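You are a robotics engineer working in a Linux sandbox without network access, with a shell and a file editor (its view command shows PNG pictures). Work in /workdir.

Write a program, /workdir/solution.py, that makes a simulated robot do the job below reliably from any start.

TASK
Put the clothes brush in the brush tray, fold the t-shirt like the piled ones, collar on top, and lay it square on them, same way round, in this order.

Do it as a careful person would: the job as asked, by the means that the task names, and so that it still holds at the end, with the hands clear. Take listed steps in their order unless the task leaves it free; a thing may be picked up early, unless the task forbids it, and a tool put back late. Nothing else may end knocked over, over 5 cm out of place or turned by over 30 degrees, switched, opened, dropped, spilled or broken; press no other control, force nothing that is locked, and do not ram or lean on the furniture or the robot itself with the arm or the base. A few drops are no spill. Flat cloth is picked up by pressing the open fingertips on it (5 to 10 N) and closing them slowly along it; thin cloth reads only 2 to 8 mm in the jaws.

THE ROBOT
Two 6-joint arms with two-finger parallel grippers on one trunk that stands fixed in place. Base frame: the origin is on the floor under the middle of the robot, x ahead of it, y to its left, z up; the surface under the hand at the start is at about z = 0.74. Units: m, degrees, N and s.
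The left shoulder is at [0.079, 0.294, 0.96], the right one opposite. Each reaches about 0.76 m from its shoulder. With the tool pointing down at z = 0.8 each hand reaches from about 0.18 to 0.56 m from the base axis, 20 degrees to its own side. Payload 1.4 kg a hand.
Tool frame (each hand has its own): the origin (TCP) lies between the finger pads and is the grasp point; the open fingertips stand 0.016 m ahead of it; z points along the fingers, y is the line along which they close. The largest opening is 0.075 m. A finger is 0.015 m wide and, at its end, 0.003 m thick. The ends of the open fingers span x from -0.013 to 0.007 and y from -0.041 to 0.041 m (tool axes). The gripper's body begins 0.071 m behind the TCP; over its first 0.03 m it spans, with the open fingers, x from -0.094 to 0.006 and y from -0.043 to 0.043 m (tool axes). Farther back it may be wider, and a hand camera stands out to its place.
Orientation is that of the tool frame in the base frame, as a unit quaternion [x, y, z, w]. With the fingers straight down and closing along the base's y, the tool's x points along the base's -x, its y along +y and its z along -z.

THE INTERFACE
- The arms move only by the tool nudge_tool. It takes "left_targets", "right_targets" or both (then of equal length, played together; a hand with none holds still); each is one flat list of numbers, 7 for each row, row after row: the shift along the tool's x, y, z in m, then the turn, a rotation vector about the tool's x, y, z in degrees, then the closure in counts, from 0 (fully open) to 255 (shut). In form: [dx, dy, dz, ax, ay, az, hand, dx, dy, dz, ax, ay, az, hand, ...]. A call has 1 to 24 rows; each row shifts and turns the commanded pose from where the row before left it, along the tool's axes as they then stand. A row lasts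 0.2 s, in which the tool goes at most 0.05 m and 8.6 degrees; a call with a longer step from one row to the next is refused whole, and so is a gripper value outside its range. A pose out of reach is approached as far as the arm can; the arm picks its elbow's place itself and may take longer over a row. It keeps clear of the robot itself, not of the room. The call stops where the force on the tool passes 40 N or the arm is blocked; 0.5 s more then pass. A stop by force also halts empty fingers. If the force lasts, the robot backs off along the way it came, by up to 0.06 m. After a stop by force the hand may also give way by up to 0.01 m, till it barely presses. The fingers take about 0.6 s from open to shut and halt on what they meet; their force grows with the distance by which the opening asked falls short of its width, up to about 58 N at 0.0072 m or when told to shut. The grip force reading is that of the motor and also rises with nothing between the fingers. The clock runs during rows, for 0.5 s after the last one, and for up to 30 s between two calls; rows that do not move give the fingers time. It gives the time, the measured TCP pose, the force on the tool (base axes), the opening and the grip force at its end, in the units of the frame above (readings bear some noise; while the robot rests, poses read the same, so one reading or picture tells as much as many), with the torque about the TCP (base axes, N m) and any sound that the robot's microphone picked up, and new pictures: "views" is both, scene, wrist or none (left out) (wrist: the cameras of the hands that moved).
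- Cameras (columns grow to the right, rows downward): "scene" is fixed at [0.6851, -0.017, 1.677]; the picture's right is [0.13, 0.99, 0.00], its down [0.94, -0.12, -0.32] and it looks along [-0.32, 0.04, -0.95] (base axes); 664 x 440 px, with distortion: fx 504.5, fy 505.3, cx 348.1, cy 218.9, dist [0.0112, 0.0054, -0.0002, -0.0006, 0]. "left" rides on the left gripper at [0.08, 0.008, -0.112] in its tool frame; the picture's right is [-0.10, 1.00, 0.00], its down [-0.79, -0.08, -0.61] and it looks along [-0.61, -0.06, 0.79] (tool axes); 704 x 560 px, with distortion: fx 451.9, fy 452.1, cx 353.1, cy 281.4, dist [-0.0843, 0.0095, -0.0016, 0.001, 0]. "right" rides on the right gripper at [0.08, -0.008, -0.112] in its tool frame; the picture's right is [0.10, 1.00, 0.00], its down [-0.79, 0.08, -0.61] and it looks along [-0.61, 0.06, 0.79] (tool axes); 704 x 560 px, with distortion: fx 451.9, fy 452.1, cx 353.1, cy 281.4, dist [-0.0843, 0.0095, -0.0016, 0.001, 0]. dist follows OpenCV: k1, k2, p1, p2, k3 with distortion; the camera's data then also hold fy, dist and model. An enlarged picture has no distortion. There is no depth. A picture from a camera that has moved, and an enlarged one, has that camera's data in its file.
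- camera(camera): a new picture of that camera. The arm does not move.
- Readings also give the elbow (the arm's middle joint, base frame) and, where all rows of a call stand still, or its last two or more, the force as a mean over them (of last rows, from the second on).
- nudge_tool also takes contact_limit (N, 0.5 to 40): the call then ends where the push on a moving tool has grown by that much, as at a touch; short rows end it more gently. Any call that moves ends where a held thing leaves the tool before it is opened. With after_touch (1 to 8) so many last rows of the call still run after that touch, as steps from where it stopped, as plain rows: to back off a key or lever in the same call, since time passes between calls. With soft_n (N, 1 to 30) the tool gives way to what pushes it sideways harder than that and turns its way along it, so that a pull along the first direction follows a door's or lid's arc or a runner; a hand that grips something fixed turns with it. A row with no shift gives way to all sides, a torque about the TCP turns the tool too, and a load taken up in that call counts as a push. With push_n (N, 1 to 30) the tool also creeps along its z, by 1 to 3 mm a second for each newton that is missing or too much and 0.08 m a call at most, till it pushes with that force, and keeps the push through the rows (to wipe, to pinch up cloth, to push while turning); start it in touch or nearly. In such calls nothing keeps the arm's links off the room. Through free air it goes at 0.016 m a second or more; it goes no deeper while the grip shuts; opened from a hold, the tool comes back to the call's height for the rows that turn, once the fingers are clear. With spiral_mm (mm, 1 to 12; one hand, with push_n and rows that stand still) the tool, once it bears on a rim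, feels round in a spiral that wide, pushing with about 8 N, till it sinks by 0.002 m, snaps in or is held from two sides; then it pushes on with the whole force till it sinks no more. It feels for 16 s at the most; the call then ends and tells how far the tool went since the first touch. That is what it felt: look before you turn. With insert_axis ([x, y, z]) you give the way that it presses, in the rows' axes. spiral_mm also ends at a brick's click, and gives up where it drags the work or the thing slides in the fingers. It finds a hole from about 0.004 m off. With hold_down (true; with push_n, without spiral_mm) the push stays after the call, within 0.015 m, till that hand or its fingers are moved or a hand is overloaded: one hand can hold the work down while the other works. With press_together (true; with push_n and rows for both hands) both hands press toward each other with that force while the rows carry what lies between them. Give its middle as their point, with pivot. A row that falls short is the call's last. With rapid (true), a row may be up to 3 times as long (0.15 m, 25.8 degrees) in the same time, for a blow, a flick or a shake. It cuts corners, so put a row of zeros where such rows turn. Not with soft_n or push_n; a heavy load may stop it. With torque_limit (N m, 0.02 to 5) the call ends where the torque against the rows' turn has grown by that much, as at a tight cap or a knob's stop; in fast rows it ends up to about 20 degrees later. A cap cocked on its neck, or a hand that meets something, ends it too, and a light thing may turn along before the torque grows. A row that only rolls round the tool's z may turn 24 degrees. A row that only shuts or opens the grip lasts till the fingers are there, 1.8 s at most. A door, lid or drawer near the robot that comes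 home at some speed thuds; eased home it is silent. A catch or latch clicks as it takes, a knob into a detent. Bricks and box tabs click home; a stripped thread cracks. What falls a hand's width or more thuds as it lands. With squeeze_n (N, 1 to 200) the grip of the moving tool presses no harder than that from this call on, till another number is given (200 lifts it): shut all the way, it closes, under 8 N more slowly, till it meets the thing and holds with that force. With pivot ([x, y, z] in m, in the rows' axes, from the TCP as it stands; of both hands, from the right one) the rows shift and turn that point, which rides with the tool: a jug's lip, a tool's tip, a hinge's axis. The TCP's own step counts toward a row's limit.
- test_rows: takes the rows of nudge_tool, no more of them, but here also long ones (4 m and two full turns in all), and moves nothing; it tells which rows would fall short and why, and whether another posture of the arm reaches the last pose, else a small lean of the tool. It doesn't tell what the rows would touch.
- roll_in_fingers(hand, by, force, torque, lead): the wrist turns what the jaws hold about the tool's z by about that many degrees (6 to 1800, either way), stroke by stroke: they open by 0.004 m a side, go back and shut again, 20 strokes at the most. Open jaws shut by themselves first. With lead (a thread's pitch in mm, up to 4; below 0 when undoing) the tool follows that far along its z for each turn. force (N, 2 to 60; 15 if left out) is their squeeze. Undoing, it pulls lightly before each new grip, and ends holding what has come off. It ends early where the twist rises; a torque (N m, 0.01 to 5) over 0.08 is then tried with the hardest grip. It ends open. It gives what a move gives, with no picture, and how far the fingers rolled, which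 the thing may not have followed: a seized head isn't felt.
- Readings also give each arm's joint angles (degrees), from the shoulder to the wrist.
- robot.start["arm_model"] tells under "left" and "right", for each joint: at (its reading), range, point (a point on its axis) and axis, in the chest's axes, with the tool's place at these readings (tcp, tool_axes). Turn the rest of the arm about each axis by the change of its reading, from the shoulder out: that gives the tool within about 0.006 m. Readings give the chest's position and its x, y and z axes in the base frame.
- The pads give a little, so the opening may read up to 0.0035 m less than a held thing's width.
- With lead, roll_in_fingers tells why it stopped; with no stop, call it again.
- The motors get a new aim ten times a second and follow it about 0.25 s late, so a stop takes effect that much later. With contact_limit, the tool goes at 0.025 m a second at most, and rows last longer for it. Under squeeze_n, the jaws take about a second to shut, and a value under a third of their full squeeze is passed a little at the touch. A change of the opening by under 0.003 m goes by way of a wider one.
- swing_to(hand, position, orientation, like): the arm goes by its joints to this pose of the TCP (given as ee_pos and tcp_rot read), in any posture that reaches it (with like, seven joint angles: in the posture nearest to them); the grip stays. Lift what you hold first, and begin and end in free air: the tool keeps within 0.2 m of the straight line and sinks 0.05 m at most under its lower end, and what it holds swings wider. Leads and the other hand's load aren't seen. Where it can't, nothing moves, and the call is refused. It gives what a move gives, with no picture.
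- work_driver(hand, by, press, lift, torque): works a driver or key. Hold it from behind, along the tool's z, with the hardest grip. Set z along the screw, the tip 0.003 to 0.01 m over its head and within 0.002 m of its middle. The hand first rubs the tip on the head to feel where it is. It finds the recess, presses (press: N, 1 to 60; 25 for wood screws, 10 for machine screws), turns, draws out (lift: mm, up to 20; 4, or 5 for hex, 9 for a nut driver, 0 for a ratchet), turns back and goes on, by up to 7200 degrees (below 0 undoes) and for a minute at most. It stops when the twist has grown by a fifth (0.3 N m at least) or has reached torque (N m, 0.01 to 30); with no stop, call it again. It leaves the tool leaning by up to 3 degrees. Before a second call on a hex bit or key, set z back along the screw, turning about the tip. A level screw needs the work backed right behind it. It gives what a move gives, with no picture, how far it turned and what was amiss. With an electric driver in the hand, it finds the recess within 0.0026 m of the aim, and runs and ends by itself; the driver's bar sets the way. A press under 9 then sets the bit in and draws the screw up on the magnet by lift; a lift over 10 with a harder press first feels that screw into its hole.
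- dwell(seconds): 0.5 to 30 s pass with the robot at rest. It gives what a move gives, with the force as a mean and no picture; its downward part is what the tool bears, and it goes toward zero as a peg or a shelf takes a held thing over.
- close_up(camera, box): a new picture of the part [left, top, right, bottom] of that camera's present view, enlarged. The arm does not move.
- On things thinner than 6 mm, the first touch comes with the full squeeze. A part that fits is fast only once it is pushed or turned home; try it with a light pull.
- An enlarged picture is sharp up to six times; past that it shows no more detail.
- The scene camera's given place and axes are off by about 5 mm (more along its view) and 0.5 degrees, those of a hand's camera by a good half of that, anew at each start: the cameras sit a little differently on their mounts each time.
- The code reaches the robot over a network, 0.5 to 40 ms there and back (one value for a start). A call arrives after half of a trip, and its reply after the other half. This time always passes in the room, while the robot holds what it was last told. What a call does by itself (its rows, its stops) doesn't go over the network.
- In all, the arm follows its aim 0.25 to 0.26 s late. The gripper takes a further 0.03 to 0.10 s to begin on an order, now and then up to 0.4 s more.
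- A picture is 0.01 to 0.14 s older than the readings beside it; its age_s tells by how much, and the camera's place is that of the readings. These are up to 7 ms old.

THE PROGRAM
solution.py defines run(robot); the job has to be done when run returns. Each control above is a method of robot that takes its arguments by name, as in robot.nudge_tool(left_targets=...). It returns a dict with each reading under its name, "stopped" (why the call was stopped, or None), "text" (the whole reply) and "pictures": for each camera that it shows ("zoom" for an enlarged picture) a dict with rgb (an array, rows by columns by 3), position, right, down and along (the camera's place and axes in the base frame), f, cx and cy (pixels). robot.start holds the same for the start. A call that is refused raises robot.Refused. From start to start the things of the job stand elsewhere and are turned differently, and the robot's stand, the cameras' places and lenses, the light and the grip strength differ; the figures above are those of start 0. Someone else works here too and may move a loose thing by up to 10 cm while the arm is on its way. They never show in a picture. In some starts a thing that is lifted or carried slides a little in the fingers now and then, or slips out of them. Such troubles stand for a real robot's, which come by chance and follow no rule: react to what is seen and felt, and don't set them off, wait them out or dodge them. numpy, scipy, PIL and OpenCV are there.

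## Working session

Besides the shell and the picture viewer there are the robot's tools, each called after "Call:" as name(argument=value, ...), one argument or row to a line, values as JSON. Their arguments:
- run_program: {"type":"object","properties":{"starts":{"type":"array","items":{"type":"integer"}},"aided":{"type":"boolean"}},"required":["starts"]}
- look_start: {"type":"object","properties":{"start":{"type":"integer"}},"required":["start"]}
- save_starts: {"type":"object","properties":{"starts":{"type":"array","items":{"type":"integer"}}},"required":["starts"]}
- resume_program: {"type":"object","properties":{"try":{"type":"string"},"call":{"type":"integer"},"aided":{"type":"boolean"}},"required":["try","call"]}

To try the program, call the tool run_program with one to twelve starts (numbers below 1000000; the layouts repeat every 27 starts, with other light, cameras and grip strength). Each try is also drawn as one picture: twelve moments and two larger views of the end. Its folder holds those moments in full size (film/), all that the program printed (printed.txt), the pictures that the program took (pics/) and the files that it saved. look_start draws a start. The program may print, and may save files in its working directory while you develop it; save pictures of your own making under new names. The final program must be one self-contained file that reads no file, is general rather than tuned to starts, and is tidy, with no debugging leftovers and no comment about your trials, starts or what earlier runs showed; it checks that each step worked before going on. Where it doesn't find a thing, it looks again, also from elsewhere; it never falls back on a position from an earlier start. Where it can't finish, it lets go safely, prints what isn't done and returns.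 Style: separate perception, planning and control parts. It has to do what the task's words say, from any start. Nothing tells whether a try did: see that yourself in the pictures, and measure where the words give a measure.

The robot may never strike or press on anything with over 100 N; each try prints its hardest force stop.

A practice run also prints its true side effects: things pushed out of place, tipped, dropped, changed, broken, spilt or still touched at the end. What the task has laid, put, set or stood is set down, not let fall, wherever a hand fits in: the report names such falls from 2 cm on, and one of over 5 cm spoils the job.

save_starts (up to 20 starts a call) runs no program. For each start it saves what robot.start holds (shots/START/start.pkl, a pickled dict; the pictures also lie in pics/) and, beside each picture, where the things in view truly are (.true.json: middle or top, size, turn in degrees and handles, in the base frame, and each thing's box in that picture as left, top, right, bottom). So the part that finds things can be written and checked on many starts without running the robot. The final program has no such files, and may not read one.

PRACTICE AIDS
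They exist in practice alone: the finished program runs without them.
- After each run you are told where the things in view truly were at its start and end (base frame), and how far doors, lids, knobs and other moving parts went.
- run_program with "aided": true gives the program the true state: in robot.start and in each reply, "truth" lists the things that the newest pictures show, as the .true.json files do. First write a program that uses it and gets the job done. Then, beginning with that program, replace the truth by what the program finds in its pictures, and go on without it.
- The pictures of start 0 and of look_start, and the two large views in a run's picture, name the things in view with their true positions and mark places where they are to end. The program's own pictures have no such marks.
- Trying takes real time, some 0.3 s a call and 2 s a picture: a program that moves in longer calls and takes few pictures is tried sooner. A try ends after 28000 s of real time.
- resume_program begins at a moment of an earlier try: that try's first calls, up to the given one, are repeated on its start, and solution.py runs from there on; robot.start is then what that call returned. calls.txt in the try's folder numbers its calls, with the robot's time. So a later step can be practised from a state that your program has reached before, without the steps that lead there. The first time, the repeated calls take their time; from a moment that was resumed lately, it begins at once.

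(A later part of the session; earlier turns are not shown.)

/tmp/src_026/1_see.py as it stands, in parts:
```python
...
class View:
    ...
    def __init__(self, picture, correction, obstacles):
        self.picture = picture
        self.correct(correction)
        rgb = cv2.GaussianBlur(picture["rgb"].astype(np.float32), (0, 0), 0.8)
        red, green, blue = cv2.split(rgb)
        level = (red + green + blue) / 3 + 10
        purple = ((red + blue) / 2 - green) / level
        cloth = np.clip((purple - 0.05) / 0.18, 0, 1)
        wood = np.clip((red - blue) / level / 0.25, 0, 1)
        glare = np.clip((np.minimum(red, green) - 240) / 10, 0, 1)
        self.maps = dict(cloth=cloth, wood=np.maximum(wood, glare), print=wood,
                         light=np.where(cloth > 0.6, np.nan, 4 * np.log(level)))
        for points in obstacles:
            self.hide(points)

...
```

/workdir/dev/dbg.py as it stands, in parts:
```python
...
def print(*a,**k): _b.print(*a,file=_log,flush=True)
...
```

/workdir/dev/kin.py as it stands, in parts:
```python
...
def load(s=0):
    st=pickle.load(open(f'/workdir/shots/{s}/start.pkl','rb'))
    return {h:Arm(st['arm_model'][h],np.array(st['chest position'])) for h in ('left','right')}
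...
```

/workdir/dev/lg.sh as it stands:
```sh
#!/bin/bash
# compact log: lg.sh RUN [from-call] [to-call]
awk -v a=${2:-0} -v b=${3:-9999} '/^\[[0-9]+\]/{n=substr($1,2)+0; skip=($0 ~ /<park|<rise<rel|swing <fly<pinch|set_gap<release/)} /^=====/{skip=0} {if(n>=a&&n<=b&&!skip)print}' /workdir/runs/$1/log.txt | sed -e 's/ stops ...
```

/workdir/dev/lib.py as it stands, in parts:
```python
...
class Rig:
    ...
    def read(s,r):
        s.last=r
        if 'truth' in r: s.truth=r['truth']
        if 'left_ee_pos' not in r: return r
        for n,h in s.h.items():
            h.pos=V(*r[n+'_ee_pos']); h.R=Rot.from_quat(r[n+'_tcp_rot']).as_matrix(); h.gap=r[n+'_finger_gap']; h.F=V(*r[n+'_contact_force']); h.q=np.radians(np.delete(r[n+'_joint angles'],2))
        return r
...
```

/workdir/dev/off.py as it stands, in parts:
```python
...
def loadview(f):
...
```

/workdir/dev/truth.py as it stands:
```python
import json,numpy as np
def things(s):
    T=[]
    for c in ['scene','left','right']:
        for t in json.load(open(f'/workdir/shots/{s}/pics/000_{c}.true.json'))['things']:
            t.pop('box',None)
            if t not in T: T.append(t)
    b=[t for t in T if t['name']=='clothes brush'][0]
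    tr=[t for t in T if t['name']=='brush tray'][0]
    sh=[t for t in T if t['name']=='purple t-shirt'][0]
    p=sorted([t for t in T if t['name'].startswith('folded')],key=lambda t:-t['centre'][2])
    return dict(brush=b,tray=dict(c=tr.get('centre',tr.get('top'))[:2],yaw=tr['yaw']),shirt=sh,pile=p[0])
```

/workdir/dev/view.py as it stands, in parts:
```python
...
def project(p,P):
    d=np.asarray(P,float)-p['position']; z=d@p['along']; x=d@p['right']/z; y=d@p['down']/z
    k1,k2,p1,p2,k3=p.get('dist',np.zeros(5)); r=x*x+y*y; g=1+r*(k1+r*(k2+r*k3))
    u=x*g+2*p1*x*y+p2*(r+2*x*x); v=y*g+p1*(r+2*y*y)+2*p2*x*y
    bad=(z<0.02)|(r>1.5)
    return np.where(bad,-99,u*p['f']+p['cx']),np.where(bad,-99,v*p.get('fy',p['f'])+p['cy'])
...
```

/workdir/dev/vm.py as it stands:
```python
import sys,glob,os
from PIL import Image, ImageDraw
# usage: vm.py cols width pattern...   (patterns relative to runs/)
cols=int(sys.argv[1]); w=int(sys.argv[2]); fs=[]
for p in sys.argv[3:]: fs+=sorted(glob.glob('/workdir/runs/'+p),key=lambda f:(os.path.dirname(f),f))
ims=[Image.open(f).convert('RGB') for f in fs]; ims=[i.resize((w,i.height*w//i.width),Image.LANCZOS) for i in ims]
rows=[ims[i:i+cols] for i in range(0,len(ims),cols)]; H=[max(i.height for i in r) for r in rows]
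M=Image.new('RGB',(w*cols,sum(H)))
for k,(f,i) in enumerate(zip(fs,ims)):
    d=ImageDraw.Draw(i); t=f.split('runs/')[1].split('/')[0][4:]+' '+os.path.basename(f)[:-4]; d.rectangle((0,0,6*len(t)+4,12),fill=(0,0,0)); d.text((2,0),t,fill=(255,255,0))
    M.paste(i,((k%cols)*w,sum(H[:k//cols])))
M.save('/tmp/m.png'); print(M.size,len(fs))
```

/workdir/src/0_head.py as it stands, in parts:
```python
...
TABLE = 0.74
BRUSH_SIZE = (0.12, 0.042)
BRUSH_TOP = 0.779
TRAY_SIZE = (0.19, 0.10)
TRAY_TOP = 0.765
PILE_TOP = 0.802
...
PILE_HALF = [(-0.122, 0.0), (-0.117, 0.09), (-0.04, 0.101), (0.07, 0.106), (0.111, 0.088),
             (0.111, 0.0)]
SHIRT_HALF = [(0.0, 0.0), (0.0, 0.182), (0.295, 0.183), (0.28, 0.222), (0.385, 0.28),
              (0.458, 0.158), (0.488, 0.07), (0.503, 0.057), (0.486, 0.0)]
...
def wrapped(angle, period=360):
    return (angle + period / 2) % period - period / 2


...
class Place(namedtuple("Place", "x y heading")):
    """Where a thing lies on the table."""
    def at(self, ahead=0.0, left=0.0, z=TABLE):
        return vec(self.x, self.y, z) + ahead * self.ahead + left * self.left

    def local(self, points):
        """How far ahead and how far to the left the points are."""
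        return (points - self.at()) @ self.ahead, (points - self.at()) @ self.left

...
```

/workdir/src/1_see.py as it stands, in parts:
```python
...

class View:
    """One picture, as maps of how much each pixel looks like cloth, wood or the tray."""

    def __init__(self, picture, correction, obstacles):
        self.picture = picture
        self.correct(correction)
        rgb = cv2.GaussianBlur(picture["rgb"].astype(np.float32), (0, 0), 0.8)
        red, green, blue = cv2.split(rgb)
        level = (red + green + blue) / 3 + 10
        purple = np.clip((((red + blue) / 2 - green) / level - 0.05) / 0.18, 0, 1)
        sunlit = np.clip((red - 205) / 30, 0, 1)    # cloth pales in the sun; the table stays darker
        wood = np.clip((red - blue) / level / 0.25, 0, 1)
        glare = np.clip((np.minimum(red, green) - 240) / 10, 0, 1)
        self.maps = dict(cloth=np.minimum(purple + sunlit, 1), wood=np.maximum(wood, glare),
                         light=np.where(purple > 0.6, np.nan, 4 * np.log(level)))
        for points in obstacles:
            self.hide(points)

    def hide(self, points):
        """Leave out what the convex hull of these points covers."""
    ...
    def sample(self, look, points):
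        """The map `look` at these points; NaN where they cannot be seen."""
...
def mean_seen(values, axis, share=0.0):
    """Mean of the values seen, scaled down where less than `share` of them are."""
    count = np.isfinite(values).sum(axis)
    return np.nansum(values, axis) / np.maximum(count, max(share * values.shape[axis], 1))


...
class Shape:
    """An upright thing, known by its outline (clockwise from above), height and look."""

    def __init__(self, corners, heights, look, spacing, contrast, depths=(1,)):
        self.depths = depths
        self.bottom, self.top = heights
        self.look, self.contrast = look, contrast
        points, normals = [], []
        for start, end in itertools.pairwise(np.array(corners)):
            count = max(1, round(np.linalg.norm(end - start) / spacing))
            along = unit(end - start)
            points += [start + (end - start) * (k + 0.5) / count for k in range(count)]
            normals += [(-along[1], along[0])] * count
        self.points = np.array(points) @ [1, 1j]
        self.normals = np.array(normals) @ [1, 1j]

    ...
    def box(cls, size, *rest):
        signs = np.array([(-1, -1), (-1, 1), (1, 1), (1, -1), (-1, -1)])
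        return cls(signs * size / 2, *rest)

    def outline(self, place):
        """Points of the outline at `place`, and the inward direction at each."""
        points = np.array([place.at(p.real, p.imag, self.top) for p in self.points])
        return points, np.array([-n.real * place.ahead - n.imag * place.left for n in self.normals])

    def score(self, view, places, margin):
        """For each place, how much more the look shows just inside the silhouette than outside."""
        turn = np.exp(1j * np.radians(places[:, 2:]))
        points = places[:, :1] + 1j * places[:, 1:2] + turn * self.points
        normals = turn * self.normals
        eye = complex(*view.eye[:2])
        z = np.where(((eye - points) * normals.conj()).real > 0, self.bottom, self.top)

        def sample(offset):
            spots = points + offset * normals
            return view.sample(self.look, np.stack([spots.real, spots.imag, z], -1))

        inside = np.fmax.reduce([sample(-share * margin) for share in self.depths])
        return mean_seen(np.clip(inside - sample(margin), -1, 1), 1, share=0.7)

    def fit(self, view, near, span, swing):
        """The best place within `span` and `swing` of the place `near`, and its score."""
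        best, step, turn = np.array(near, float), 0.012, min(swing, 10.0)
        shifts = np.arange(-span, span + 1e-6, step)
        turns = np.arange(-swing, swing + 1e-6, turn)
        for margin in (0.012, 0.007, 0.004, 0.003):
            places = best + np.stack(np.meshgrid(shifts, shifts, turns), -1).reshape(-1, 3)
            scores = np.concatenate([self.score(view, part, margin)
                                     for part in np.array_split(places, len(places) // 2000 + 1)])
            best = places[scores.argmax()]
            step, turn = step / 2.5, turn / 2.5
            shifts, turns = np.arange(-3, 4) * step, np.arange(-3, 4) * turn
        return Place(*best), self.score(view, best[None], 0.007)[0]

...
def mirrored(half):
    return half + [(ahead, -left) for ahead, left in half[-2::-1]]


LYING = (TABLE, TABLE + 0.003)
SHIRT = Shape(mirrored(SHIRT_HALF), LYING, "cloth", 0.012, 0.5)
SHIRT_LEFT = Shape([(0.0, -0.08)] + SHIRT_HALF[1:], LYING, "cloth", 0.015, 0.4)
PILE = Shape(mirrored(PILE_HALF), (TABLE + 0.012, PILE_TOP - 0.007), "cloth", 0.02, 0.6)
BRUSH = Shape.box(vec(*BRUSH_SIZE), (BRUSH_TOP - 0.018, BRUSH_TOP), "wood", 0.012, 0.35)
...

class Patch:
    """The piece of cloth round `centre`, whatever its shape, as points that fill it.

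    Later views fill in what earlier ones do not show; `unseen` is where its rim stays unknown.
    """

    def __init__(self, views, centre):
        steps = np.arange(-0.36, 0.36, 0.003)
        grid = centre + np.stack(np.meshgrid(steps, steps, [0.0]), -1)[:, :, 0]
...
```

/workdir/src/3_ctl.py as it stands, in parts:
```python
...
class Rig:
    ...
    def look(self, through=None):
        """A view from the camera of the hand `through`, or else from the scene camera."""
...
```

```bash
cd /workdir; dev/lg.sh 032_start31 21 45 | head -70; ls runs/032_start31/*.jpg | head -20
```

```text
[21] cam scene <locate<survey
fit BRUSH (0.480 0.100 0.0) -> (0.521 0.086 -25.0) 0.97
===== stow_brush [] after call 21
[22] swing <fly<sight_brush<pick_brush t=17.3  
r [0.488 0.086 0.9  ] e[-5  0  0] a2 F[-6 -6 -2] gap 0.0751
[23] nudge <sight_brush<pick_brush<carry_brush t=18.2  
r [0.486 0.084 0.833] e[-7 -2  2] a2 F[ 0 -1  1] gap 0.0751
[24] cam right <sight_brush<pick_brush<carry_brush
fit BRUSH (0.521 0.086 -25.0) -> (0.492 0.106 -23.3) 0.70
[25] nudge <pick_brush<carry_brush<stow_brush t=19.6  
r [0.496 0.106 0.778] e[-2 -2  0] a1 F[-6 -6  1] gap 0.0646
[26] nudge <set_gap<pick_brush<carry_brush t=22.1  
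r [0.498 0.108 0.776] e[ 0  0 -1] a0 F[ 5  7 -1] gap 0.0446
[27] nudge <carry_brush<stow_brush t=24.9  
r [ 0.661 -0.056  0.821] e[-4 -5 -4] a3 F[3 0 1] gap 0.0446
[28] cam scene <carry_brush<stow_brush
TRUE clothes brush {m: [0.688, -0.045, 0.813], 'yaw': 34.0, 'tilt': 25}
TRUE purple t-shirt {m: [0.519, 0.19, 0.742], c: [[0.646, 0.464, 0.742], [0.259, 0.372, 0.742], [0.259, 0.008, 0.742], [0.646, -0.085, 0.742]], 'top_z': 0.746, 'neck': [0.743, 0.19, 0.742]}
fit TRAY (0.718 -0.209 96.7) -> (0.717 -0.209 97.8) 0.99
fit TRAY (0.718 -0.209 96.7) -> (0.718 -0.209 96.8) 1.00
[29] nudge <carry_brush<stow_brush t=27.4  
r [ 0.704 -0.214  0.818] e[-2 -3 -7] a3 F[-1  0 -3] gap 0.0446
[30] cam scene <carry_brush<stow_brush
TRUE clothes brush {m: [0.708, -0.184, 0.808], 'yaw': 94.0, 'tilt': 48}
fit TRAY (0.718 -0.209 96.7) -> (0.716 -0.203 97.7) 0.82
fit TRAY (0.718 -0.209 96.7) -> (0.719 -0.209 99.1) 0.84
[31] nudge <carry_brush<stow_brush t=28.2  
r [ 0.705 -0.209  0.819] e[-3 -2  0] a1 F[-9 -1  0] gap 0.0446
[32] nudge <carry_brush<stow_brush t=29.3  
r [ 0.707 -0.21   0.779] e[-1 -2  1] a1 F[-8  0  2] gap 0.0446
[33] nudge <set_gap<carry_brush<stow_brush t=30.8  
r [ 0.712 -0.209  0.784] e[ 4 -1  6] a1 F[1 0 2] gap 0.0601
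[34] nudge <back_out<carry_brush<stow_brush t=31.9  
r [ 0.682 -0.244  0.815] e[ 1 -2 -5] a1 F[ 6  0 -2] gap 0.0601
[37] cam scene <locate<stow_brush
TRUE clothes brush {m: [0.679, -0.188, 0.765], 'yaw': 98.0, 'tilt': 90}
fit TRAY (0.718 -0.209 96.7) -> (0.707 -0.214 97.0) 0.99
[38] cam scene <locate<stow_brush
fit BRUSH (0.520 -0.060 0.0) -> (0.679 -0.188 -82.0) 0.50
===== fold_sleeve [-1] after call 38
[39] cam scene <locate<fold_sleeve<fold_shirt
fit SHIRT (0.264 0.190 -1.6) -> (0.257 0.186 0.0) 0.96
[41] nudge <pinch<fold_sleeve<fold_shirt t=37.4  
l [ 0.59  -0.051  0.789] e[-5  2  1] a1 F[-8  5  2] gap 0.0353
[42] cam left <sharpen<pinch<fold_sleeve
TRUE brush tray {m: [0.71, -0.208, 0.752], 'yaw': -82.0, 'tilt': 0}
sharpen left edge [ 0.591 -0.081  0.74 ] moved -14 mm, hold [-30.  38.   2.]
[43] nudge <touch_down<pinch<fold_sleeve t=38.6  
l [ 0.591 -0.067  0.772] e[ 0 -1  2] a1 F[-8  6  1] gap 0.0353
[44] nudge <touch_down<pinch<fold_sleeve t=39.5  
l [ 0.591 -0.066  0.762] e[ 3 -1  5] a1 F[ 5 -5  4] gap 0.0353
[45] nudge <press<touch_down<pinch t=40.8  
l [ 0.595 -0.067  0.76 ] e[ 7 -3  3] a2 F[-8  6  8] gap 0.0353
runs/032_start31/v003_scene.jpg
runs/032_start31/v004_scene.jpg
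runs/032_start31/v006_left.jpg
runs/032_start31/v008_left.jpg
runs/032_start31/v010_left.jpg
runs/032_start31/v013_right.jpg
runs/032_start31/v015_right.jpg
runs/032_start31/v017_right.jpg
runs/032_start31/v019_scene.jpg
runs/032_start31/v020_scene.jpg
runs/032_start31/v021_scene.jpg
runs/032_start31/v024_right.jpg
runs/032_start31/v028_scene.jpg
runs/032_start31/v030_scene.jpg
runs/032_start31/v037_scene.jpg
runs/032_start31/v038_scene.jpg
runs/032_start31/v039_scene.jpg
runs/032_start31/v042_left.jpg
runs/032_start31/v052_scene.jpg
runs/032_start31/v055_left.jpg
```

```bash
cd /workdir; dev/lg.sh 032_start70 21 56 | head -80
```

```text
[21] cam scene <locate<survey
fit BRUSH (0.480 0.100 0.0) -> (0.468 0.039 -14.4) 0.94
===== stow_brush [] after call 21
[22] swing <fly<sight_brush<pick_brush t=17.9  
r [0.443 0.049 0.902] e[0 3 2] a2 F[-6 -6 -1] gap 0.075
[23] nudge <sight_brush<pick_brush<carry_brush t=18.9  
r [0.438 0.042 0.831] e[-6 -3  3] a2 F[-1 -1  2] gap 0.075
[24] cam right <sight_brush<pick_brush<carry_brush
fit BRUSH (0.468 0.039 -14.4) -> (0.440 0.041 -17.3) 0.26
[27] cam scene <locate<stow_brush
fit TRAY (0.654 -0.285 73.4) -> (0.655 -0.285 73.7) 1.00
[28] cam scene <locate<stow_brush
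fit BRUSH (0.520 -0.060 0.0) -> (0.468 0.039 -14.0) 0.94
[29] swing <fly<sight_brush<pick_brush t=24.2  
r [0.444 0.049 0.901] e[0 4 1] a2 F[-5 -7 -2] gap 0.075
[30] nudge <sight_brush<pick_brush<carry_brush t=25.1  
r [0.439 0.042 0.83 ] e[-5 -3  1] a2 F[0 0 2] gap 0.075
[31] cam right <sight_brush<pick_brush<carry_brush
fit BRUSH (0.468 0.039 -14.0) -> (0.429 0.044 -16.9) 0.27
[34] cam scene <locate<stow_brush
fit TRAY (0.655 -0.285 73.7) -> (0.654 -0.285 73.4) 1.00
[35] cam scene <locate<stow_brush
fit BRUSH (0.520 -0.060 0.0) -> (0.468 0.039 -14.0) 0.93
[36] swing <fly<sight_brush<pick_brush t=30.5  
r [0.443 0.049 0.902] e[-1  4  2] a2 F[-6 -6 -2] gap 0.075
[37] nudge <sight_brush<pick_brush<carry_brush t=31.4  
r [0.438 0.041 0.829] e[-5 -4  1] a2 F[0 0 1] gap 0.075
[38] cam right <sight_brush<pick_brush<carry_brush
fit BRUSH (0.468 0.039 -14.0) -> (0.440 0.041 -17.2) 0.26
[41] cam scene <locate<stow_brush
fit TRAY (0.654 -0.285 73.4) -> (0.655 -0.285 73.7) 1.00
[42] cam scene <locate<stow_brush
fit BRUSH (0.520 -0.060 0.0) -> (0.468 0.039 -14.0) 0.93
[43] swing <fly<sight_brush<pick_brush t=36.8  
r [0.444 0.049 0.902] e[0 4 2] a2 F[-2 -2  0] gap 0.075
[44] nudge <sight_brush<pick_brush<carry_brush t=37.7  
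r [0.439 0.042 0.832] e[-5 -3  3] a2 F[-1 -1  1] gap 0.075
[45] cam right <sight_brush<pick_brush<carry_brush
fit BRUSH (0.468 0.039 -14.0) -> (0.469 0.031 -14.2) 0.36
[46] nudge <pick_brush<carry_brush<stow_brush t=39.1  
r [0.471 0.031 0.774] e[-1 -2  2] a1 F[-5 -5  0] gap 0.0639
[47] nudge <set_gap<pick_brush<carry_brush t=41.7  
r [0.473 0.033 0.774] e[1 0 2] a0 F[1 1 3] gap 0.0418
[48] nudge <carry_brush<stow_brush t=43.9  
r [ 0.61  -0.128  0.826] e[-4 -3  1] a2 F[-9 -4  0] gap 0.0418
[49] cam scene <carry_brush<stow_brush
TRUE clothes brush {m: [0.612, -0.125, 0.815], 'yaw': 24.0, 'tilt': 9}
fit TRAY (0.655 -0.285 73.7) -> (0.651 -0.285 74.3) 1.00
fit TRAY (0.655 -0.285 73.7) -> (0.655 -0.285 73.7) 1.00
[50] nudge <carry_brush<stow_brush t=45.7  
r [ 0.649 -0.286  0.82 ] e[-1 -3 -5] a2 F[ 6  0 -1] gap 0.0418
[51] cam scene <carry_brush<stow_brush
TRUE clothes brush {m: [0.652, -0.283, 0.808], 'yaw': 62.0, 'tilt': 16}
fit TRAY (0.655 -0.285 73.7) -> (0.660 -0.279 77.8) 0.53
fit TRAY (0.655 -0.285 73.7) -> (0.655 -0.276 72.8) 0.58
[52] nudge <carry_brush<stow_brush t=46.5  
r [ 0.646 -0.282  0.815] e[-4 -2  2] a1 F[0 0 2] gap 0.0418
[53] nudge <carry_brush<stow_brush t=47.6  
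r [ 0.65  -0.283  0.777] e[-3 -1  3] a1 F[-2  1  2] gap 0.0418
[54] nudge <set_gap<carry_brush<stow_brush t=48.8  
r [ 0.653 -0.282  0.776] e[ 0 -1  2] a1 F[-9  1  1] gap 0.0597
[55] nudge <back_out<carry_brush<stow_brush t=50.1  
r [ 0.628 -0.304  0.821] e[ 1 -2 -3] a1 F[ 7 -1 -2] gap 0.0597
```

```bash
cd /workdir; python3 dev/vm.py 3 560 '032_start70/v024*.jpg' '032_start70/v045*.jpg' '032_start70/v021*.jpg' '032_start31/v024*.jpg' '032_start31/v030*.jpg' '032_start31/v038*.jpg'
```

```text
(1680, 890) 6
```

View /tmp/m.png

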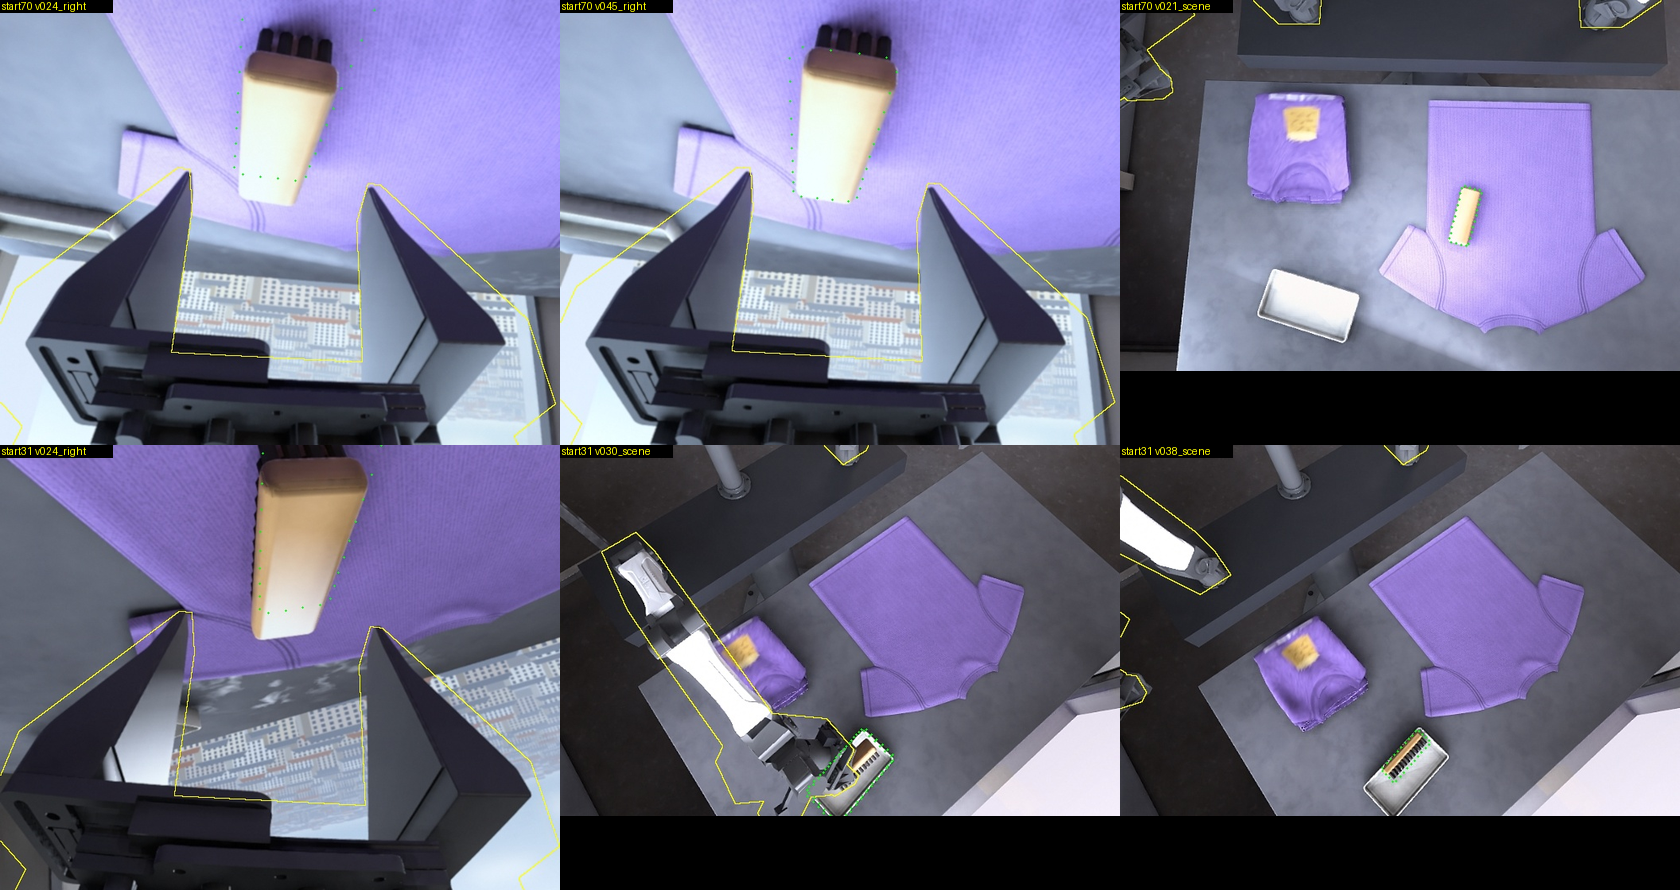

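```bash
cd /workdir; cat /tmp/r.py; python3 /tmp/r.py; grep -l . runs/*/log.txt | while read f; do grep -H "cam \(right\|left\) <sight_brush" $f; done | wc -l
```

```text
exec(open('/workdir/dev/off.py').read())
st=pickle.load(open('/workdir/shots/0/start.pkl','rb'))
class R: start=st
rig=Rig(R)
for s in range(27):
    t=things(s); b=Place(*t['brush']['centre'][:2],t['brush']['yaw']); tr=Place(*t['tray']['c'],t['tray']['yaw']); p=Place(*t['pile']['centre'][:2],0)
    h=plan_pick(rig.right.arm,b,tr); c,l=plan_set_down(rig.right.arm,tr,h.lean)
    dev=[np.round(Hold.of(paired_path(x.arm,x.side,x.side*0.09,[(p,0.135,1.09)])[0].rot)).astype(int) for x in rig.hands]
    print(s,np.round(h).astype(int),np.round(l).astype(int),'askew',round(wrapped(l.yaw-tr.heading,180)),'| hover',*dev)
0 [-25  30  20] [72 30 -4] askew 0 | hover [-77  59   5] [ 71  39 -12]
1 [-19  30   8] [ 82  30 -16] askew 0 | hover [-80  62   3] [ 73  24 -17]
2 [155   0 -12] [-92   0   4] askew 0 | hover [-80  65   3] [ 70  33 -15]
3 [155   0 -20] [-86   0  16] askew 0 | hover [-80  59   3] [ 71  36 -12]
4 [-25  30  16] [-72  30  36] askew 10 | hover [-76  71   3] [ 70  28 -19]
5 [ 2 30 12] [82 30 -4] askew 0 | hover [-77  59   5] [ 68  30 -13]
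6 [155   0  -4] [99  0  0] askew 0 | hover [-76  77   2] [ 83   5 -21]
7 [-12  30  16] [ 59  30 -12] askew 0 | hover [-76  71   3] [ 70  28 -19]
8 [ 0 30  0] [ 71  30 -16] askew -10 | hover [-77  65   4] [ 76  24 -19]
9 [-23  30   0] [-54  30   0] askew 0 | hover [-76  74   2] [ 88   5 -21]
10 [-25  30   8] [-52  30  20] askew 0 | hover [-80  65   3] [ 69  36 -15]
11 [-26  30   8] [72 30  0] askew 0 | hover [-77  65   4] [ 76  24 -19]
12 [155   0 -20] [-90   0   8] askew 0 | hover [-78  56   5] [ 72  33 -13]
13 [155   0  -4] [115   0   0] askew 0 | hover [-71  71   3] [ 82   9 -21]
14 [ 5 30  8] [-72  30   4] askew 0 | hover [-77  59   5] [ 71  39 -12]
15 [155   0 -20] [-95   0   0] askew 0 | hover [-77  59   5] [ 71  39 -12]
16 [-14  30   0] [ 74  30 -16] askew 0 | hover [-77  74   1] [ 82   9 -21]
17 [155   0  -4] [-103    0   16] askew -10 | hover [-76  71   3] [ 81  12 -21]
18 [-25  30  20] [79 30 -8] askew 0 | hover [-80  62   3] [ 68  30 -13]
19 [-25  30   8] [-65  30   0] askew 0 | hover [-80  65   3] [ 69  36 -15]
20 [-25  30  16] [ 78  30 -16] askew 0 | hover [-79  71   2] [ 65  33 -15]
21 [-9 30 16] [97 30  0] askew 0 | hover [-80  59   3] [ 77  27 -16]
22 [-13  30  12] [ 81  30 -12] askew 0 | hover [-77  59   5] [ 71  39 -12]
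23 [-12  20   0] [-80  20  20] askew 10 | hover [-77  62   4] [ 72  27 -16]
24 [-25  30  16] [-82  30  16] askew 0 | hover [-66  71   3] [ 75  25 -22]
25 [-7 30 16] [ 84  30 -12] askew 0 | hover [-74  71   2] [ 70  28 -19]
26 [155   0 -20] [-93   0   8] askew 0 | hover [-77  59   5] [ 71  39 -12]
24
```

```bash
cd /workdir; cat > /tmp/b.py <<'E'
exec(open('/workdir/dev/off.py').read())
import re
items=[]
for lg in sorted(glob.glob('/workdir/runs/0[23]*/log.txt')):
    L=open(lg).read().split('\n'); d=os.path.dirname(lg)
    for i,l in enumerate(L):
        m=re.match(r'\[(\d+)\] cam (\w+) <(sight_brush|locate<stow_brush|locate<survey)',l)
        if not m: continue
        j=i+1
        while j<len(L) and not L[j].startswith('['):
            f=re.search(r'fit BRUSH \((\S+) (\S+) (\S+)\) -> \((\S+) (\S+) (\S+)\) (\S+)',L[j])
            if f:
                p='%s/v%03d_%s.pkl'%(d,int(m[1]),m[2])
                if os.path.exists(p): items.append((p,m[2],[float(x) for x in f.groups()]))
            j+=1
pickle.dump(items,open('/tmp/items.pkl','wb')); print(len(items))
for p,c,f in items:
    if c!='scene': print(p[14:],f)
E
python3 /tmp/b.py
```

```text
66
026_start0/v024_right.pkl [0.468, 0.14, -24.4, 0.464, 0.141, -25.4, 0.91]
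026_start13/v024_right.pkl [0.465, 0.042, -24.7, 0.476, 0.038, -24.7, 1.0]
026_start4/v024_right.pkl [0.519, 0.089, -26.0, 0.53, 0.09, -25.0, 0.91]
029_start10/v024_right.pkl [0.471, 0.087, -25.2, 0.46, 0.095, -24.2, 0.98]
029_start13/v024_right.pkl [0.466, 0.041, -24.7, 0.472, 0.04, -24.6, 1.0]
029_start17/v024_right.pkl [0.469, 0.035, -26.0, 0.482, 0.039, -25.5, 1.0]
029_start18/v024_right.pkl [0.466, 0.142, -24.3, 0.472, 0.146, -24.3, 0.97]
029_start18/v036_right.pkl [0.474, 0.159, -22.9, 0.478, 0.165, -20.6, 1.0]
029_start22/v024_right.pkl [0.462, 0.132, -13.4, 0.455, 0.129, -13.4, 0.86]
029_start4/v024_right.pkl [0.52, 0.09, -24.7, 0.529, 0.091, -24.6, 0.92]
032_start18/v024_right.pkl [0.467, 0.143, -24.8, 0.469, 0.147, -24.2, 0.97]
032_start19/v024_right.pkl [0.47, 0.089, -25.6, 0.473, 0.089, -23.0, 0.98]
032_start20/v024_right.pkl [0.518, 0.094, -24.2, 0.536, 0.092, -25.2, 0.82]
032_start24/v024_right.pkl [0.515, 0.093, -26.4, 0.536, 0.093, -24.4, 0.84]
032_start31/v024_right.pkl [0.521, 0.086, -25.0, 0.492, 0.106, -23.3, 0.7]
032_start43/v024_right.pkl [0.463, 0.039, -14.6, 0.462, 0.039, -16.2, 0.91]
032_start43/v036_right.pkl [0.461, 0.055, -17.1, 0.462, 0.049, -15.7, 0.84]
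032_start6/v024_right.pkl [0.469, 0.042, -22.8, 0.472, 0.042, -25.2, 1.0]
032_start70/v024_right.pkl [0.468, 0.039, -14.4, 0.44, 0.041, -17.3, 0.26]
032_start70/v031_right.pkl [0.468, 0.039, -14.0, 0.429, 0.044, -16.9, 0.27]
032_start70/v038_right.pkl [0.468, 0.039, -14.0, 0.44, 0.041, -17.2, 0.26]
032_start70/v045_right.pkl [0.468, 0.039, -14.0, 0.469, 0.031, -14.2, 0.36]
032_start71/v024_right.pkl [0.474, 0.037, -25.6, 0.474, 0.037, -25.0, 0.83]
032_start71/v035_right.pkl [0.483, 0.049, -20.6, 0.479, 0.053, -17.9, 0.93]
```

```bash
cd /workdir; cat > /tmp/b2.py <<'E'
exec(open('/workdir/dev/off.py').read())
items=pickle.load(open('/tmp/items.pkl','rb'))
def variant(v,k):
    rgb = cv2.GaussianBlur(v.picture["rgb"].astype(np.float32), (0, 0), 0.8)
    red, green, blue = cv2.split(rgb); level = (red + green + blue) / 3 + 10
    pur=((red + blue) / 2 - green) / level
    wood = np.clip((red - blue) / level / 0.25, 0, 1)
    glare = np.clip((np.minimum(red, green) - 240) / 10, 0, 1)
    if k==0: m=np.maximum(wood,glare)
    elif k==1: m=np.maximum(wood,0.7*np.clip((0.09-pur)/0.05,0,1)*np.clip((red-140)/40,0,1))
    elif k==2: m=np.maximum.reduce([wood,glare,0.6*np.clip((0.09-pur)/0.05,0,1)*np.clip((red-140)/40,0,1)])
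    m[np.isnan(v.maps['cloth'])]=np.nan; return m
ims=[]
for p,c,f in items:
    v=loadview(p); t=v.true['BRUSH']; o=p[14:-4]
    for k in range(3):
        v.maps['wood']=variant(v,k); v.hide(PILE.outline(v.true['PILE'])[0]) if c=='scene' else 0
        near=Place(*f[:3]); span=0.13 if c!='scene' else 0.25 if f[0]==0.48 else 0.36
        q,s=BRUSH.fit(v,near,span,60 if c!='scene' else 90)
        a,l=t.local(q.at()); o+=' | %4.0f %4.0f %4.0f %.2f'%(a*1e3,l*1e3,wrapped(q.heading-t.heading,180),s)
    print(o,flush=True)
E
python3 /tmp/b2.py
```

```text
026_start0/v021_scene |   -1   -1    1 0.96 |   -1    0    0 0.97 |   -1   -1    0 0.96
026_start0/v024_right |   -5   -1   -0 0.91 |   -6   -1   -1 0.89 |   -5   -1   -0 0.91
026_start0/v037_scene |    0    5   -0 0.92 |    1    4   -2 0.33 |    0    6   -0 0.43
026_start13/v021_scene |   -5   -0    0 1.00 |   -3   -1   -0 0.99 |   -3   -1   -0 1.00
026_start13/v024_right |    7    0    0 1.00 |    7    0    0 1.00 |    7    0    0 1.00
026_start13/v037_scene |   -3   -3    1 0.98 |   -2   -1   -2 0.75 |   -1   -2    1 0.71
026_start4/v021_scene |   -1   -1   -1 1.00 |   -1   -2   -1 1.00 |   -1   -1   -1 1.00
026_start4/v024_right |    8    5    1 0.92 |    9    4    1 0.96 |    9    4    1 0.95
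026_start4/v037_scene |   -1    0   -0 0.52 |    2  -14   12 0.30 |   -2  -23    3 0.45
029_start10/v021_scene |    2   -2   -0 0.84 |   -1   -3    0 0.95 |    1   -2   -0 0.89
029_start10/v024_right |  -11    0    1 0.98 |  -10    1   -1 0.89 |  -10    1   -1 0.98
029_start10/v038_scene |   -3   -3    1 0.84 |  -44   -4    4 0.37 |  -41   -3   -6 0.40
029_start13/v021_scene |   -5   -1    0 1.00 |   -3   -0   -1 1.00 |   -4   -0    0 1.00
029_start13/v024_right |    1    1    0 1.00 |    1    1   -0 0.99 |    1    1    0 1.00
029_start13/v038_scene |   -2   -2    0 0.99 |   -3   -1   -0 0.74 |   -2   -1   -0 0.77
029_start17/v021_scene |    1   -5   -1 0.93 |    1   -5   -1 0.95 |    1   -5   -1 0.95
029_start17/v024_right |   12    4   -1 1.00 |   12    4   -1 1.00 |   12    4   -1 1.00
029_start17/v038_scene |    1   -6    1 0.84 |  -36   -6   -0 0.38 |  -30    3  -43 0.28
029_start18/v021_scene |   -4    0    1 0.87 |   -2    1   -0 0.87 |   -2    1    1 0.91
029_start18/v024_right |   -1    6    1 0.97 |   -1    6    1 0.91 |   -1    6    1 0.97
029_start18/v033_scene |   -4    1   -2 0.89 |   -2    1   -1 0.86 |   -2    2    1 0.89
029_start18/v036_right |   -2    8    0 1.00 |    0    8    1 0.90 |   -2    8    0 1.00
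029_start18/v050_scene |    4    4    0 1.00 |    3    4   -0 0.62 |    5    4   -0 0.69
029_start22/v021_scene |   -2    0   -0 0.96 |   -2    0   -0 0.97 |   -2    0   -0 0.97
029_start22/v024_right |   -8   -3   -0 0.86 |   -5   -4    0 0.84 |   -5   -4    0 0.83
029_start22/v038_scene |    2    5   -1 1.00 |    2    4   -0 0.97 |    2    4   -0 0.97
029_start4/v021_scene |   -0   -0    0 0.99 |   -0   -0    0 0.98 |   -0   -0    0 0.99
029_start4/v024_right |    8    5    0 0.92 |    9    4    0 0.95 |    9    4    0 0.94
029_start4/v038_scene |   -0   -0   -0 0.98 |   -0   -1   -0 0.72 |   -0   -1   -0 0.76
032_start18/v021_scene |   -4    1    0 0.89 |   -2    2    1 0.87 |   -2    1    0 0.91
032_start18/v024_right |   -4    7    1 0.97 |   -4    7    1 0.91 |   -4    7    1 0.97
032_start18/v038_scene |    4    4   -1 0.99 |    2    2    0 0.63 |    2    2    0 0.70
032_start19/v021_scene |    0   -1   -1 0.80 |   -0    1    1 0.84 |   -0    1    1 0.92
032_start19/v024_right |    5    1   -1 0.98 |    5    3    0 0.76 |    5    1   -1 0.96
032_start19/v038_scene |  -22  -31    2 0.48 |  -25  -36    1 0.40 |  -24  -33    1 0.51
032_start20/v021_scene |   -4    3    1 0.98 |   -4    3    1 0.98 |   -4    3    1 0.98
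032_start20/v024_right |   14    8   -0 0.82 |   14    8   -0 0.85 |   14    8   -0 0.84
032_start20/v038_scene |    8    4   -0 0.76 |    5    2   -0 0.57 |    7    3   -0 0.60
032_start24/v021_scene |   -6    1   -1 1.00 |   -6    1   -1 1.00 |   -6    1   -1 1.00
032_start24/v024_right |   13   10    1 0.84 |   -1    9    1 0.74 |   12   10    1 0.83
032_start24/v038_scene |   -9   -3    0 0.74 |   -9   -4    2 0.68 |   -8   -4    2 0.69
032_start31/v021_scene |    2   -3    0 0.97 |    2   -3    0 0.97 |    2   -3    0 0.98
032_start31/v024_right |  -32    3    2 0.70 |    2    4    0 0.88 |    2    4    0 0.84
032_start31/v038_scene |   -0   -0    0 0.50 |    6  -35   -0 0.55 |  -34    1   -1 0.26
032_start43/v021_scene |   -7    1   -1 0.93 |   -8    1    0 0.97 |   -8    2    1 0.94
032_start43/v024_right |   -5   -1   -1 0.84 |   -8   -1   -3 0.90 |   -9   -1   -3 0.91
032_start43/v033_scene |  -13    3   -3 0.88 |   -6    2   -3 0.92 |   -6    2   -3 0.91
032_start43/v036_right |  -10   -2   -1 0.84 |   -8   -2   -2 0.73 |  -10   -2   -1 0.84
032_start43/v050_scene |    2   10   -0 0.59 |   19   29   -3 0.36 |    1    9   -0 0.23
032_start6/v021_scene |   -2    1    2 0.97 |   -2    2    1 0.99 |   -2    2    1 0.99
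032_start6/v024_right |    1    3   -0 1.00 |    1    3   -0 1.00 |    1    3   -0 1.00
032_start6/v038_scene |   -7    0    2 0.64 |   -7   -0    1 0.31 |   -7    0    1 0.41
032_start70/v021_scene |   -3    2   -0 0.94 |   -3    1   -1 0.83 |   -2    1   -0 0.94
032_start70/v024_right |  -30   -4   -3 0.26 |    2   -6   -2 0.62 |    2   -6   -2 0.55
032_start70/v028_scene |   -2    1    0 0.94 |   -3    0   -1 0.82 |   -3    1   -1 0.95
032_start70/v031_right |  -32   -3   -3 0.27 |   17   -6   -3 0.58 |   17   -6   -2 0.52
032_start70/v035_scene |   -2    1    0 0.93 |   -3    0   -1 0.82 |   -3    1   -1 0.95
032_start70/v038_right |  -43   -3   -3 0.28 |    2   -6   -2 0.62 |    5   -6   -3 0.55
032_start70/v042_scene |   -2    1    0 0.93 |   -2    0   -1 0.82 |   -3    1   -1 0.95
032_start70/v045_right |   -0   -5   -2 0.40 |    3   -5   -1 0.62 |    3   -5   -1 0.55
032_start70/v059_scene |   -0    8   -1 0.90 |  -36   22    8 0.33 |  -39   13  -11 0.35
032_start71/v021_scene |    5   -1   -1 0.74 |    4   -1   -1 0.79 |    4   -1   -1 0.77
032_start71/v024_right |    5   -1    0 0.84 |    4   -0    0 0.91 |    4   -0    0 0.89
032_start71/v032_scene |    4   -0   -2 0.77 |    4   -1   -1 0.80 |    4   -1   -1 0.78
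032_start71/v035_right |   -1    2   -0 0.93 |   -1    2    0 0.80 |   -0    1    1 0.92
032_start71/v049_scene |   -3   -2    1 0.93 |  -45  -14   -8 0.35 |  -46   -5    3 0.36
```

```bash
cd /workdir; cat > /tmp/b3.py <<'E'
exec(open('/workdir/dev/off.py').read())
from PIL import Image, ImageDraw
items=pickle.load(open('/tmp/items.pkl','rb'))
ims=[]
for p,c,f in items:
    if c!='scene' or f[0]!=0.52: continue
    v=loadview(p); t=v.true['BRUSH']
    if t.y>-0.1: continue
    x,y,_=v.project(t.at(z=0.77)[None]); x,y=int(x[0]),int(y[0])
    im=Image.fromarray(v.picture['rgb']).crop((x-70,y-60,x+70,y+60)).resize((280,240),Image.LANCZOS)
    ImageDraw.Draw(im).text((2,2),p[14:26]+' %.2f'%f[6],fill=(255,255,0)); ims.append(im)
M=Image.new('RGB',(280*6,240*((len(ims)+5)//6)))
for k,i in enumerate(ims): M.paste(i,(k%6*280,k//6*240))
M.save('/tmp/m.png')
E
python3 /tmp/b3.py
```

```text
(no output)
```

View /tmp/m.png

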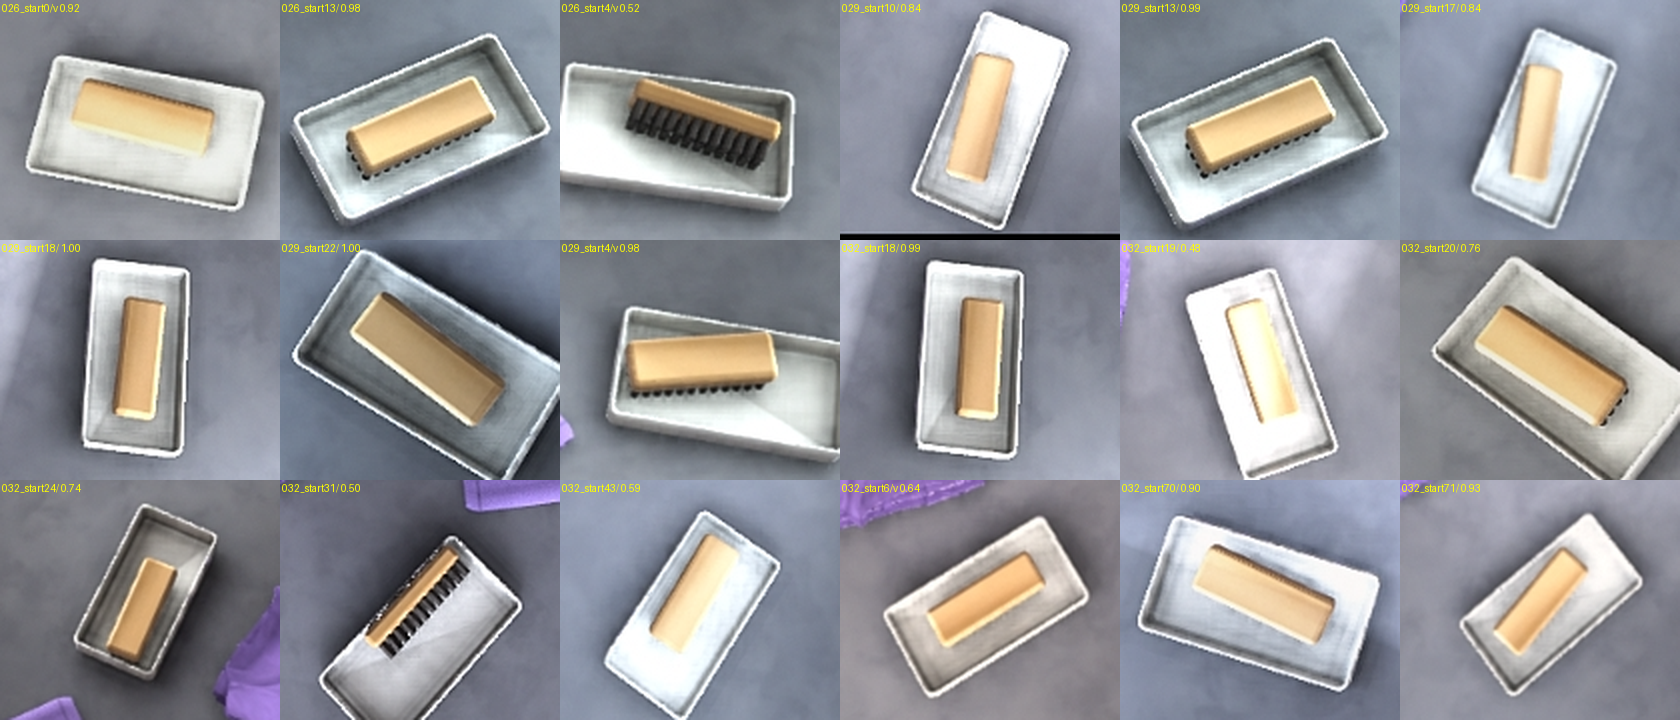

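```bash
cd /workdir; python3 - <<'E'
import re
p='src/1_see.py'; s=open(p).read()
old=s[s.index('        purple = np.clip((((red'):s.index('        for points in obstacles:')]
new='''        purple = ((red + blue) / 2 - green) / level
        sunlit = ramp(red, 205, 235)    # cloth pales in the sun; the table stays darker
        wood = ramp((red - blue) / level, 0, 0.25)
        glare = 0.7 * ramp(purple, 0.09, 0.04) * ramp(red, 140, 180)
        self.maps = dict(cloth=np.minimum(ramp(purple, 0.05, 0.23) + sunlit, 1),
                         wood=wood, varnish=np.maximum(wood, glare),
                         light=np.where(purple > 0.158, np.nan, 4 * np.log(level)))
'''
s=s.replace(old,new)
s=s.replace('''class View:
    """One picture,''','''def ramp(values, zero, one):
    return np.clip((values - zero) / (one - zero), 0, 1)


class View:
    """One picture,''')
old=s[s.index('        def sample(offset):'):s.index('    def fit(self, view')]
new='''        def sample(look, offset):
            spots = points + offset * normals
            return view.sample(look, np.stack([spots.real, spots.imag, z], -1))

        def contrast(look):
            inside = np.fmax.reduce([sample(look, -share * margin) for share in self.depths])
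            return mean_seen(np.clip(inside - sample(look, margin), -1, 1), 1, share=0.7)

        return np.max([contrast(look) for look in self.looks], axis=0)

'''
s=s.replace(old,new)
s=s.replace('height and look."""','height and looks."""').replace('heights, look, spacing','heights, looks, spacing').replace('self.look, self.contrast = look, contrast','self.looks, self.contrast = looks, contrast')
s=s.replace('how much more the look shows','how much more a look shows')
old=s[s.index('SHIRT = Shape('):s.index('class Patch:')]
new='''SHIRT = Shape(mirrored(SHIRT_HALF), LYING, ["cloth"], 0.012, 0.5)
SHIRT_LEFT = Shape([(0.0, -0.08)] + SHIRT_HALF[1:], LYING, ["cloth"], 0.015, 0.4)
PILE = Shape(mirrored(PILE_HALF), (TABLE + 0.012, PILE_TOP - 0.007), ["cloth"], 0.02, 0.6)
BRUSH = Shape.box(BRUSH_SIZE, (BRUSH_TOP - 0.018, BRUSH_TOP), ["wood", "varnish"], 0.012, 0.35)
TRAY = Shape.box(TRAY_SIZE, (TABLE + 0.01, TRAY_TOP), ["light"], 0.018, 0.72, (0.2, 0.6, 1, 2))


'''
s=s.replace(old,new)
open(p,'w').write(s)
E
cat > /tmp/b2.py <<'E'
exec(open('/workdir/dev/off.py').read())
items=pickle.load(open('/tmp/items.pkl','rb'))
for p,c,f in items:
    v=loadview(p); t=v.true['BRUSH']; o=p[14:-4]
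    v.hide(PILE.outline(v.true['PILE'])[0])
    near=Place(*f[:3]); span=0.13 if c!='scene' else 0.25 if f[0]==0.48 else 0.36
    t0=time.time(); q,s=BRUSH.fit(v,near,span,60 if c!='scene' else 90)
    a,l=t.local(q.at()); o+=' | %4.0f %4.0f %4.0f %.2f  %.1fs'%(a*1e3,l*1e3,wrapped(q.heading-t.heading,180),s,time.time()-t0)
    if s<0.8 or abs(a)>0.01 or abs(l)>0.007: print(o,flush=True)
E
python3 /tmp/b2.py
```

```text
026_start4/v037_scene |   -1    0   -0 0.52  0.2s
029_start10/v024_right |  -10    1   -1 0.89  0.0s
029_start17/v024_right |   12    4   -1 1.00  0.0s
029_start18/v036_right |    0    8    1 0.90  0.0s
032_start19/v024_right |    5    3    0 0.76  0.0s
032_start19/v038_scene |   -4   -0   -1 0.80  0.2s
032_start20/v024_right |   14    8   -0 0.85  0.0s
032_start20/v038_scene |    8    4   -0 0.76  0.2s
032_start24/v024_right |   -1    9    1 0.74  0.0s
032_start24/v038_scene |   -9   -3    0 0.74  0.3s
032_start31/v038_scene |   -1    1    0 0.50  0.2s
032_start43/v036_right |   -8   -2   -2 0.73  0.0s
032_start43/v050_scene |    5   12   -0 0.89  0.3s
032_start6/v038_scene |   -7    0    2 0.64  0.2s
032_start70/v024_right |    2   -6   -2 0.62  0.0s
032_start70/v031_right |   17   -6   -3 0.58  0.0s
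032_start70/v038_right |    2   -6   -2 0.62  0.0s
032_start70/v045_right |    3   -5   -1 0.62  0.0s
032_start70/v059_scene |   -2    7   -1 0.98  0.2s
032_start71/v021_scene |    4   -1   -1 0.79  0.1s
032_start71/v035_right |   -1    2    0 0.80  0.0s
```

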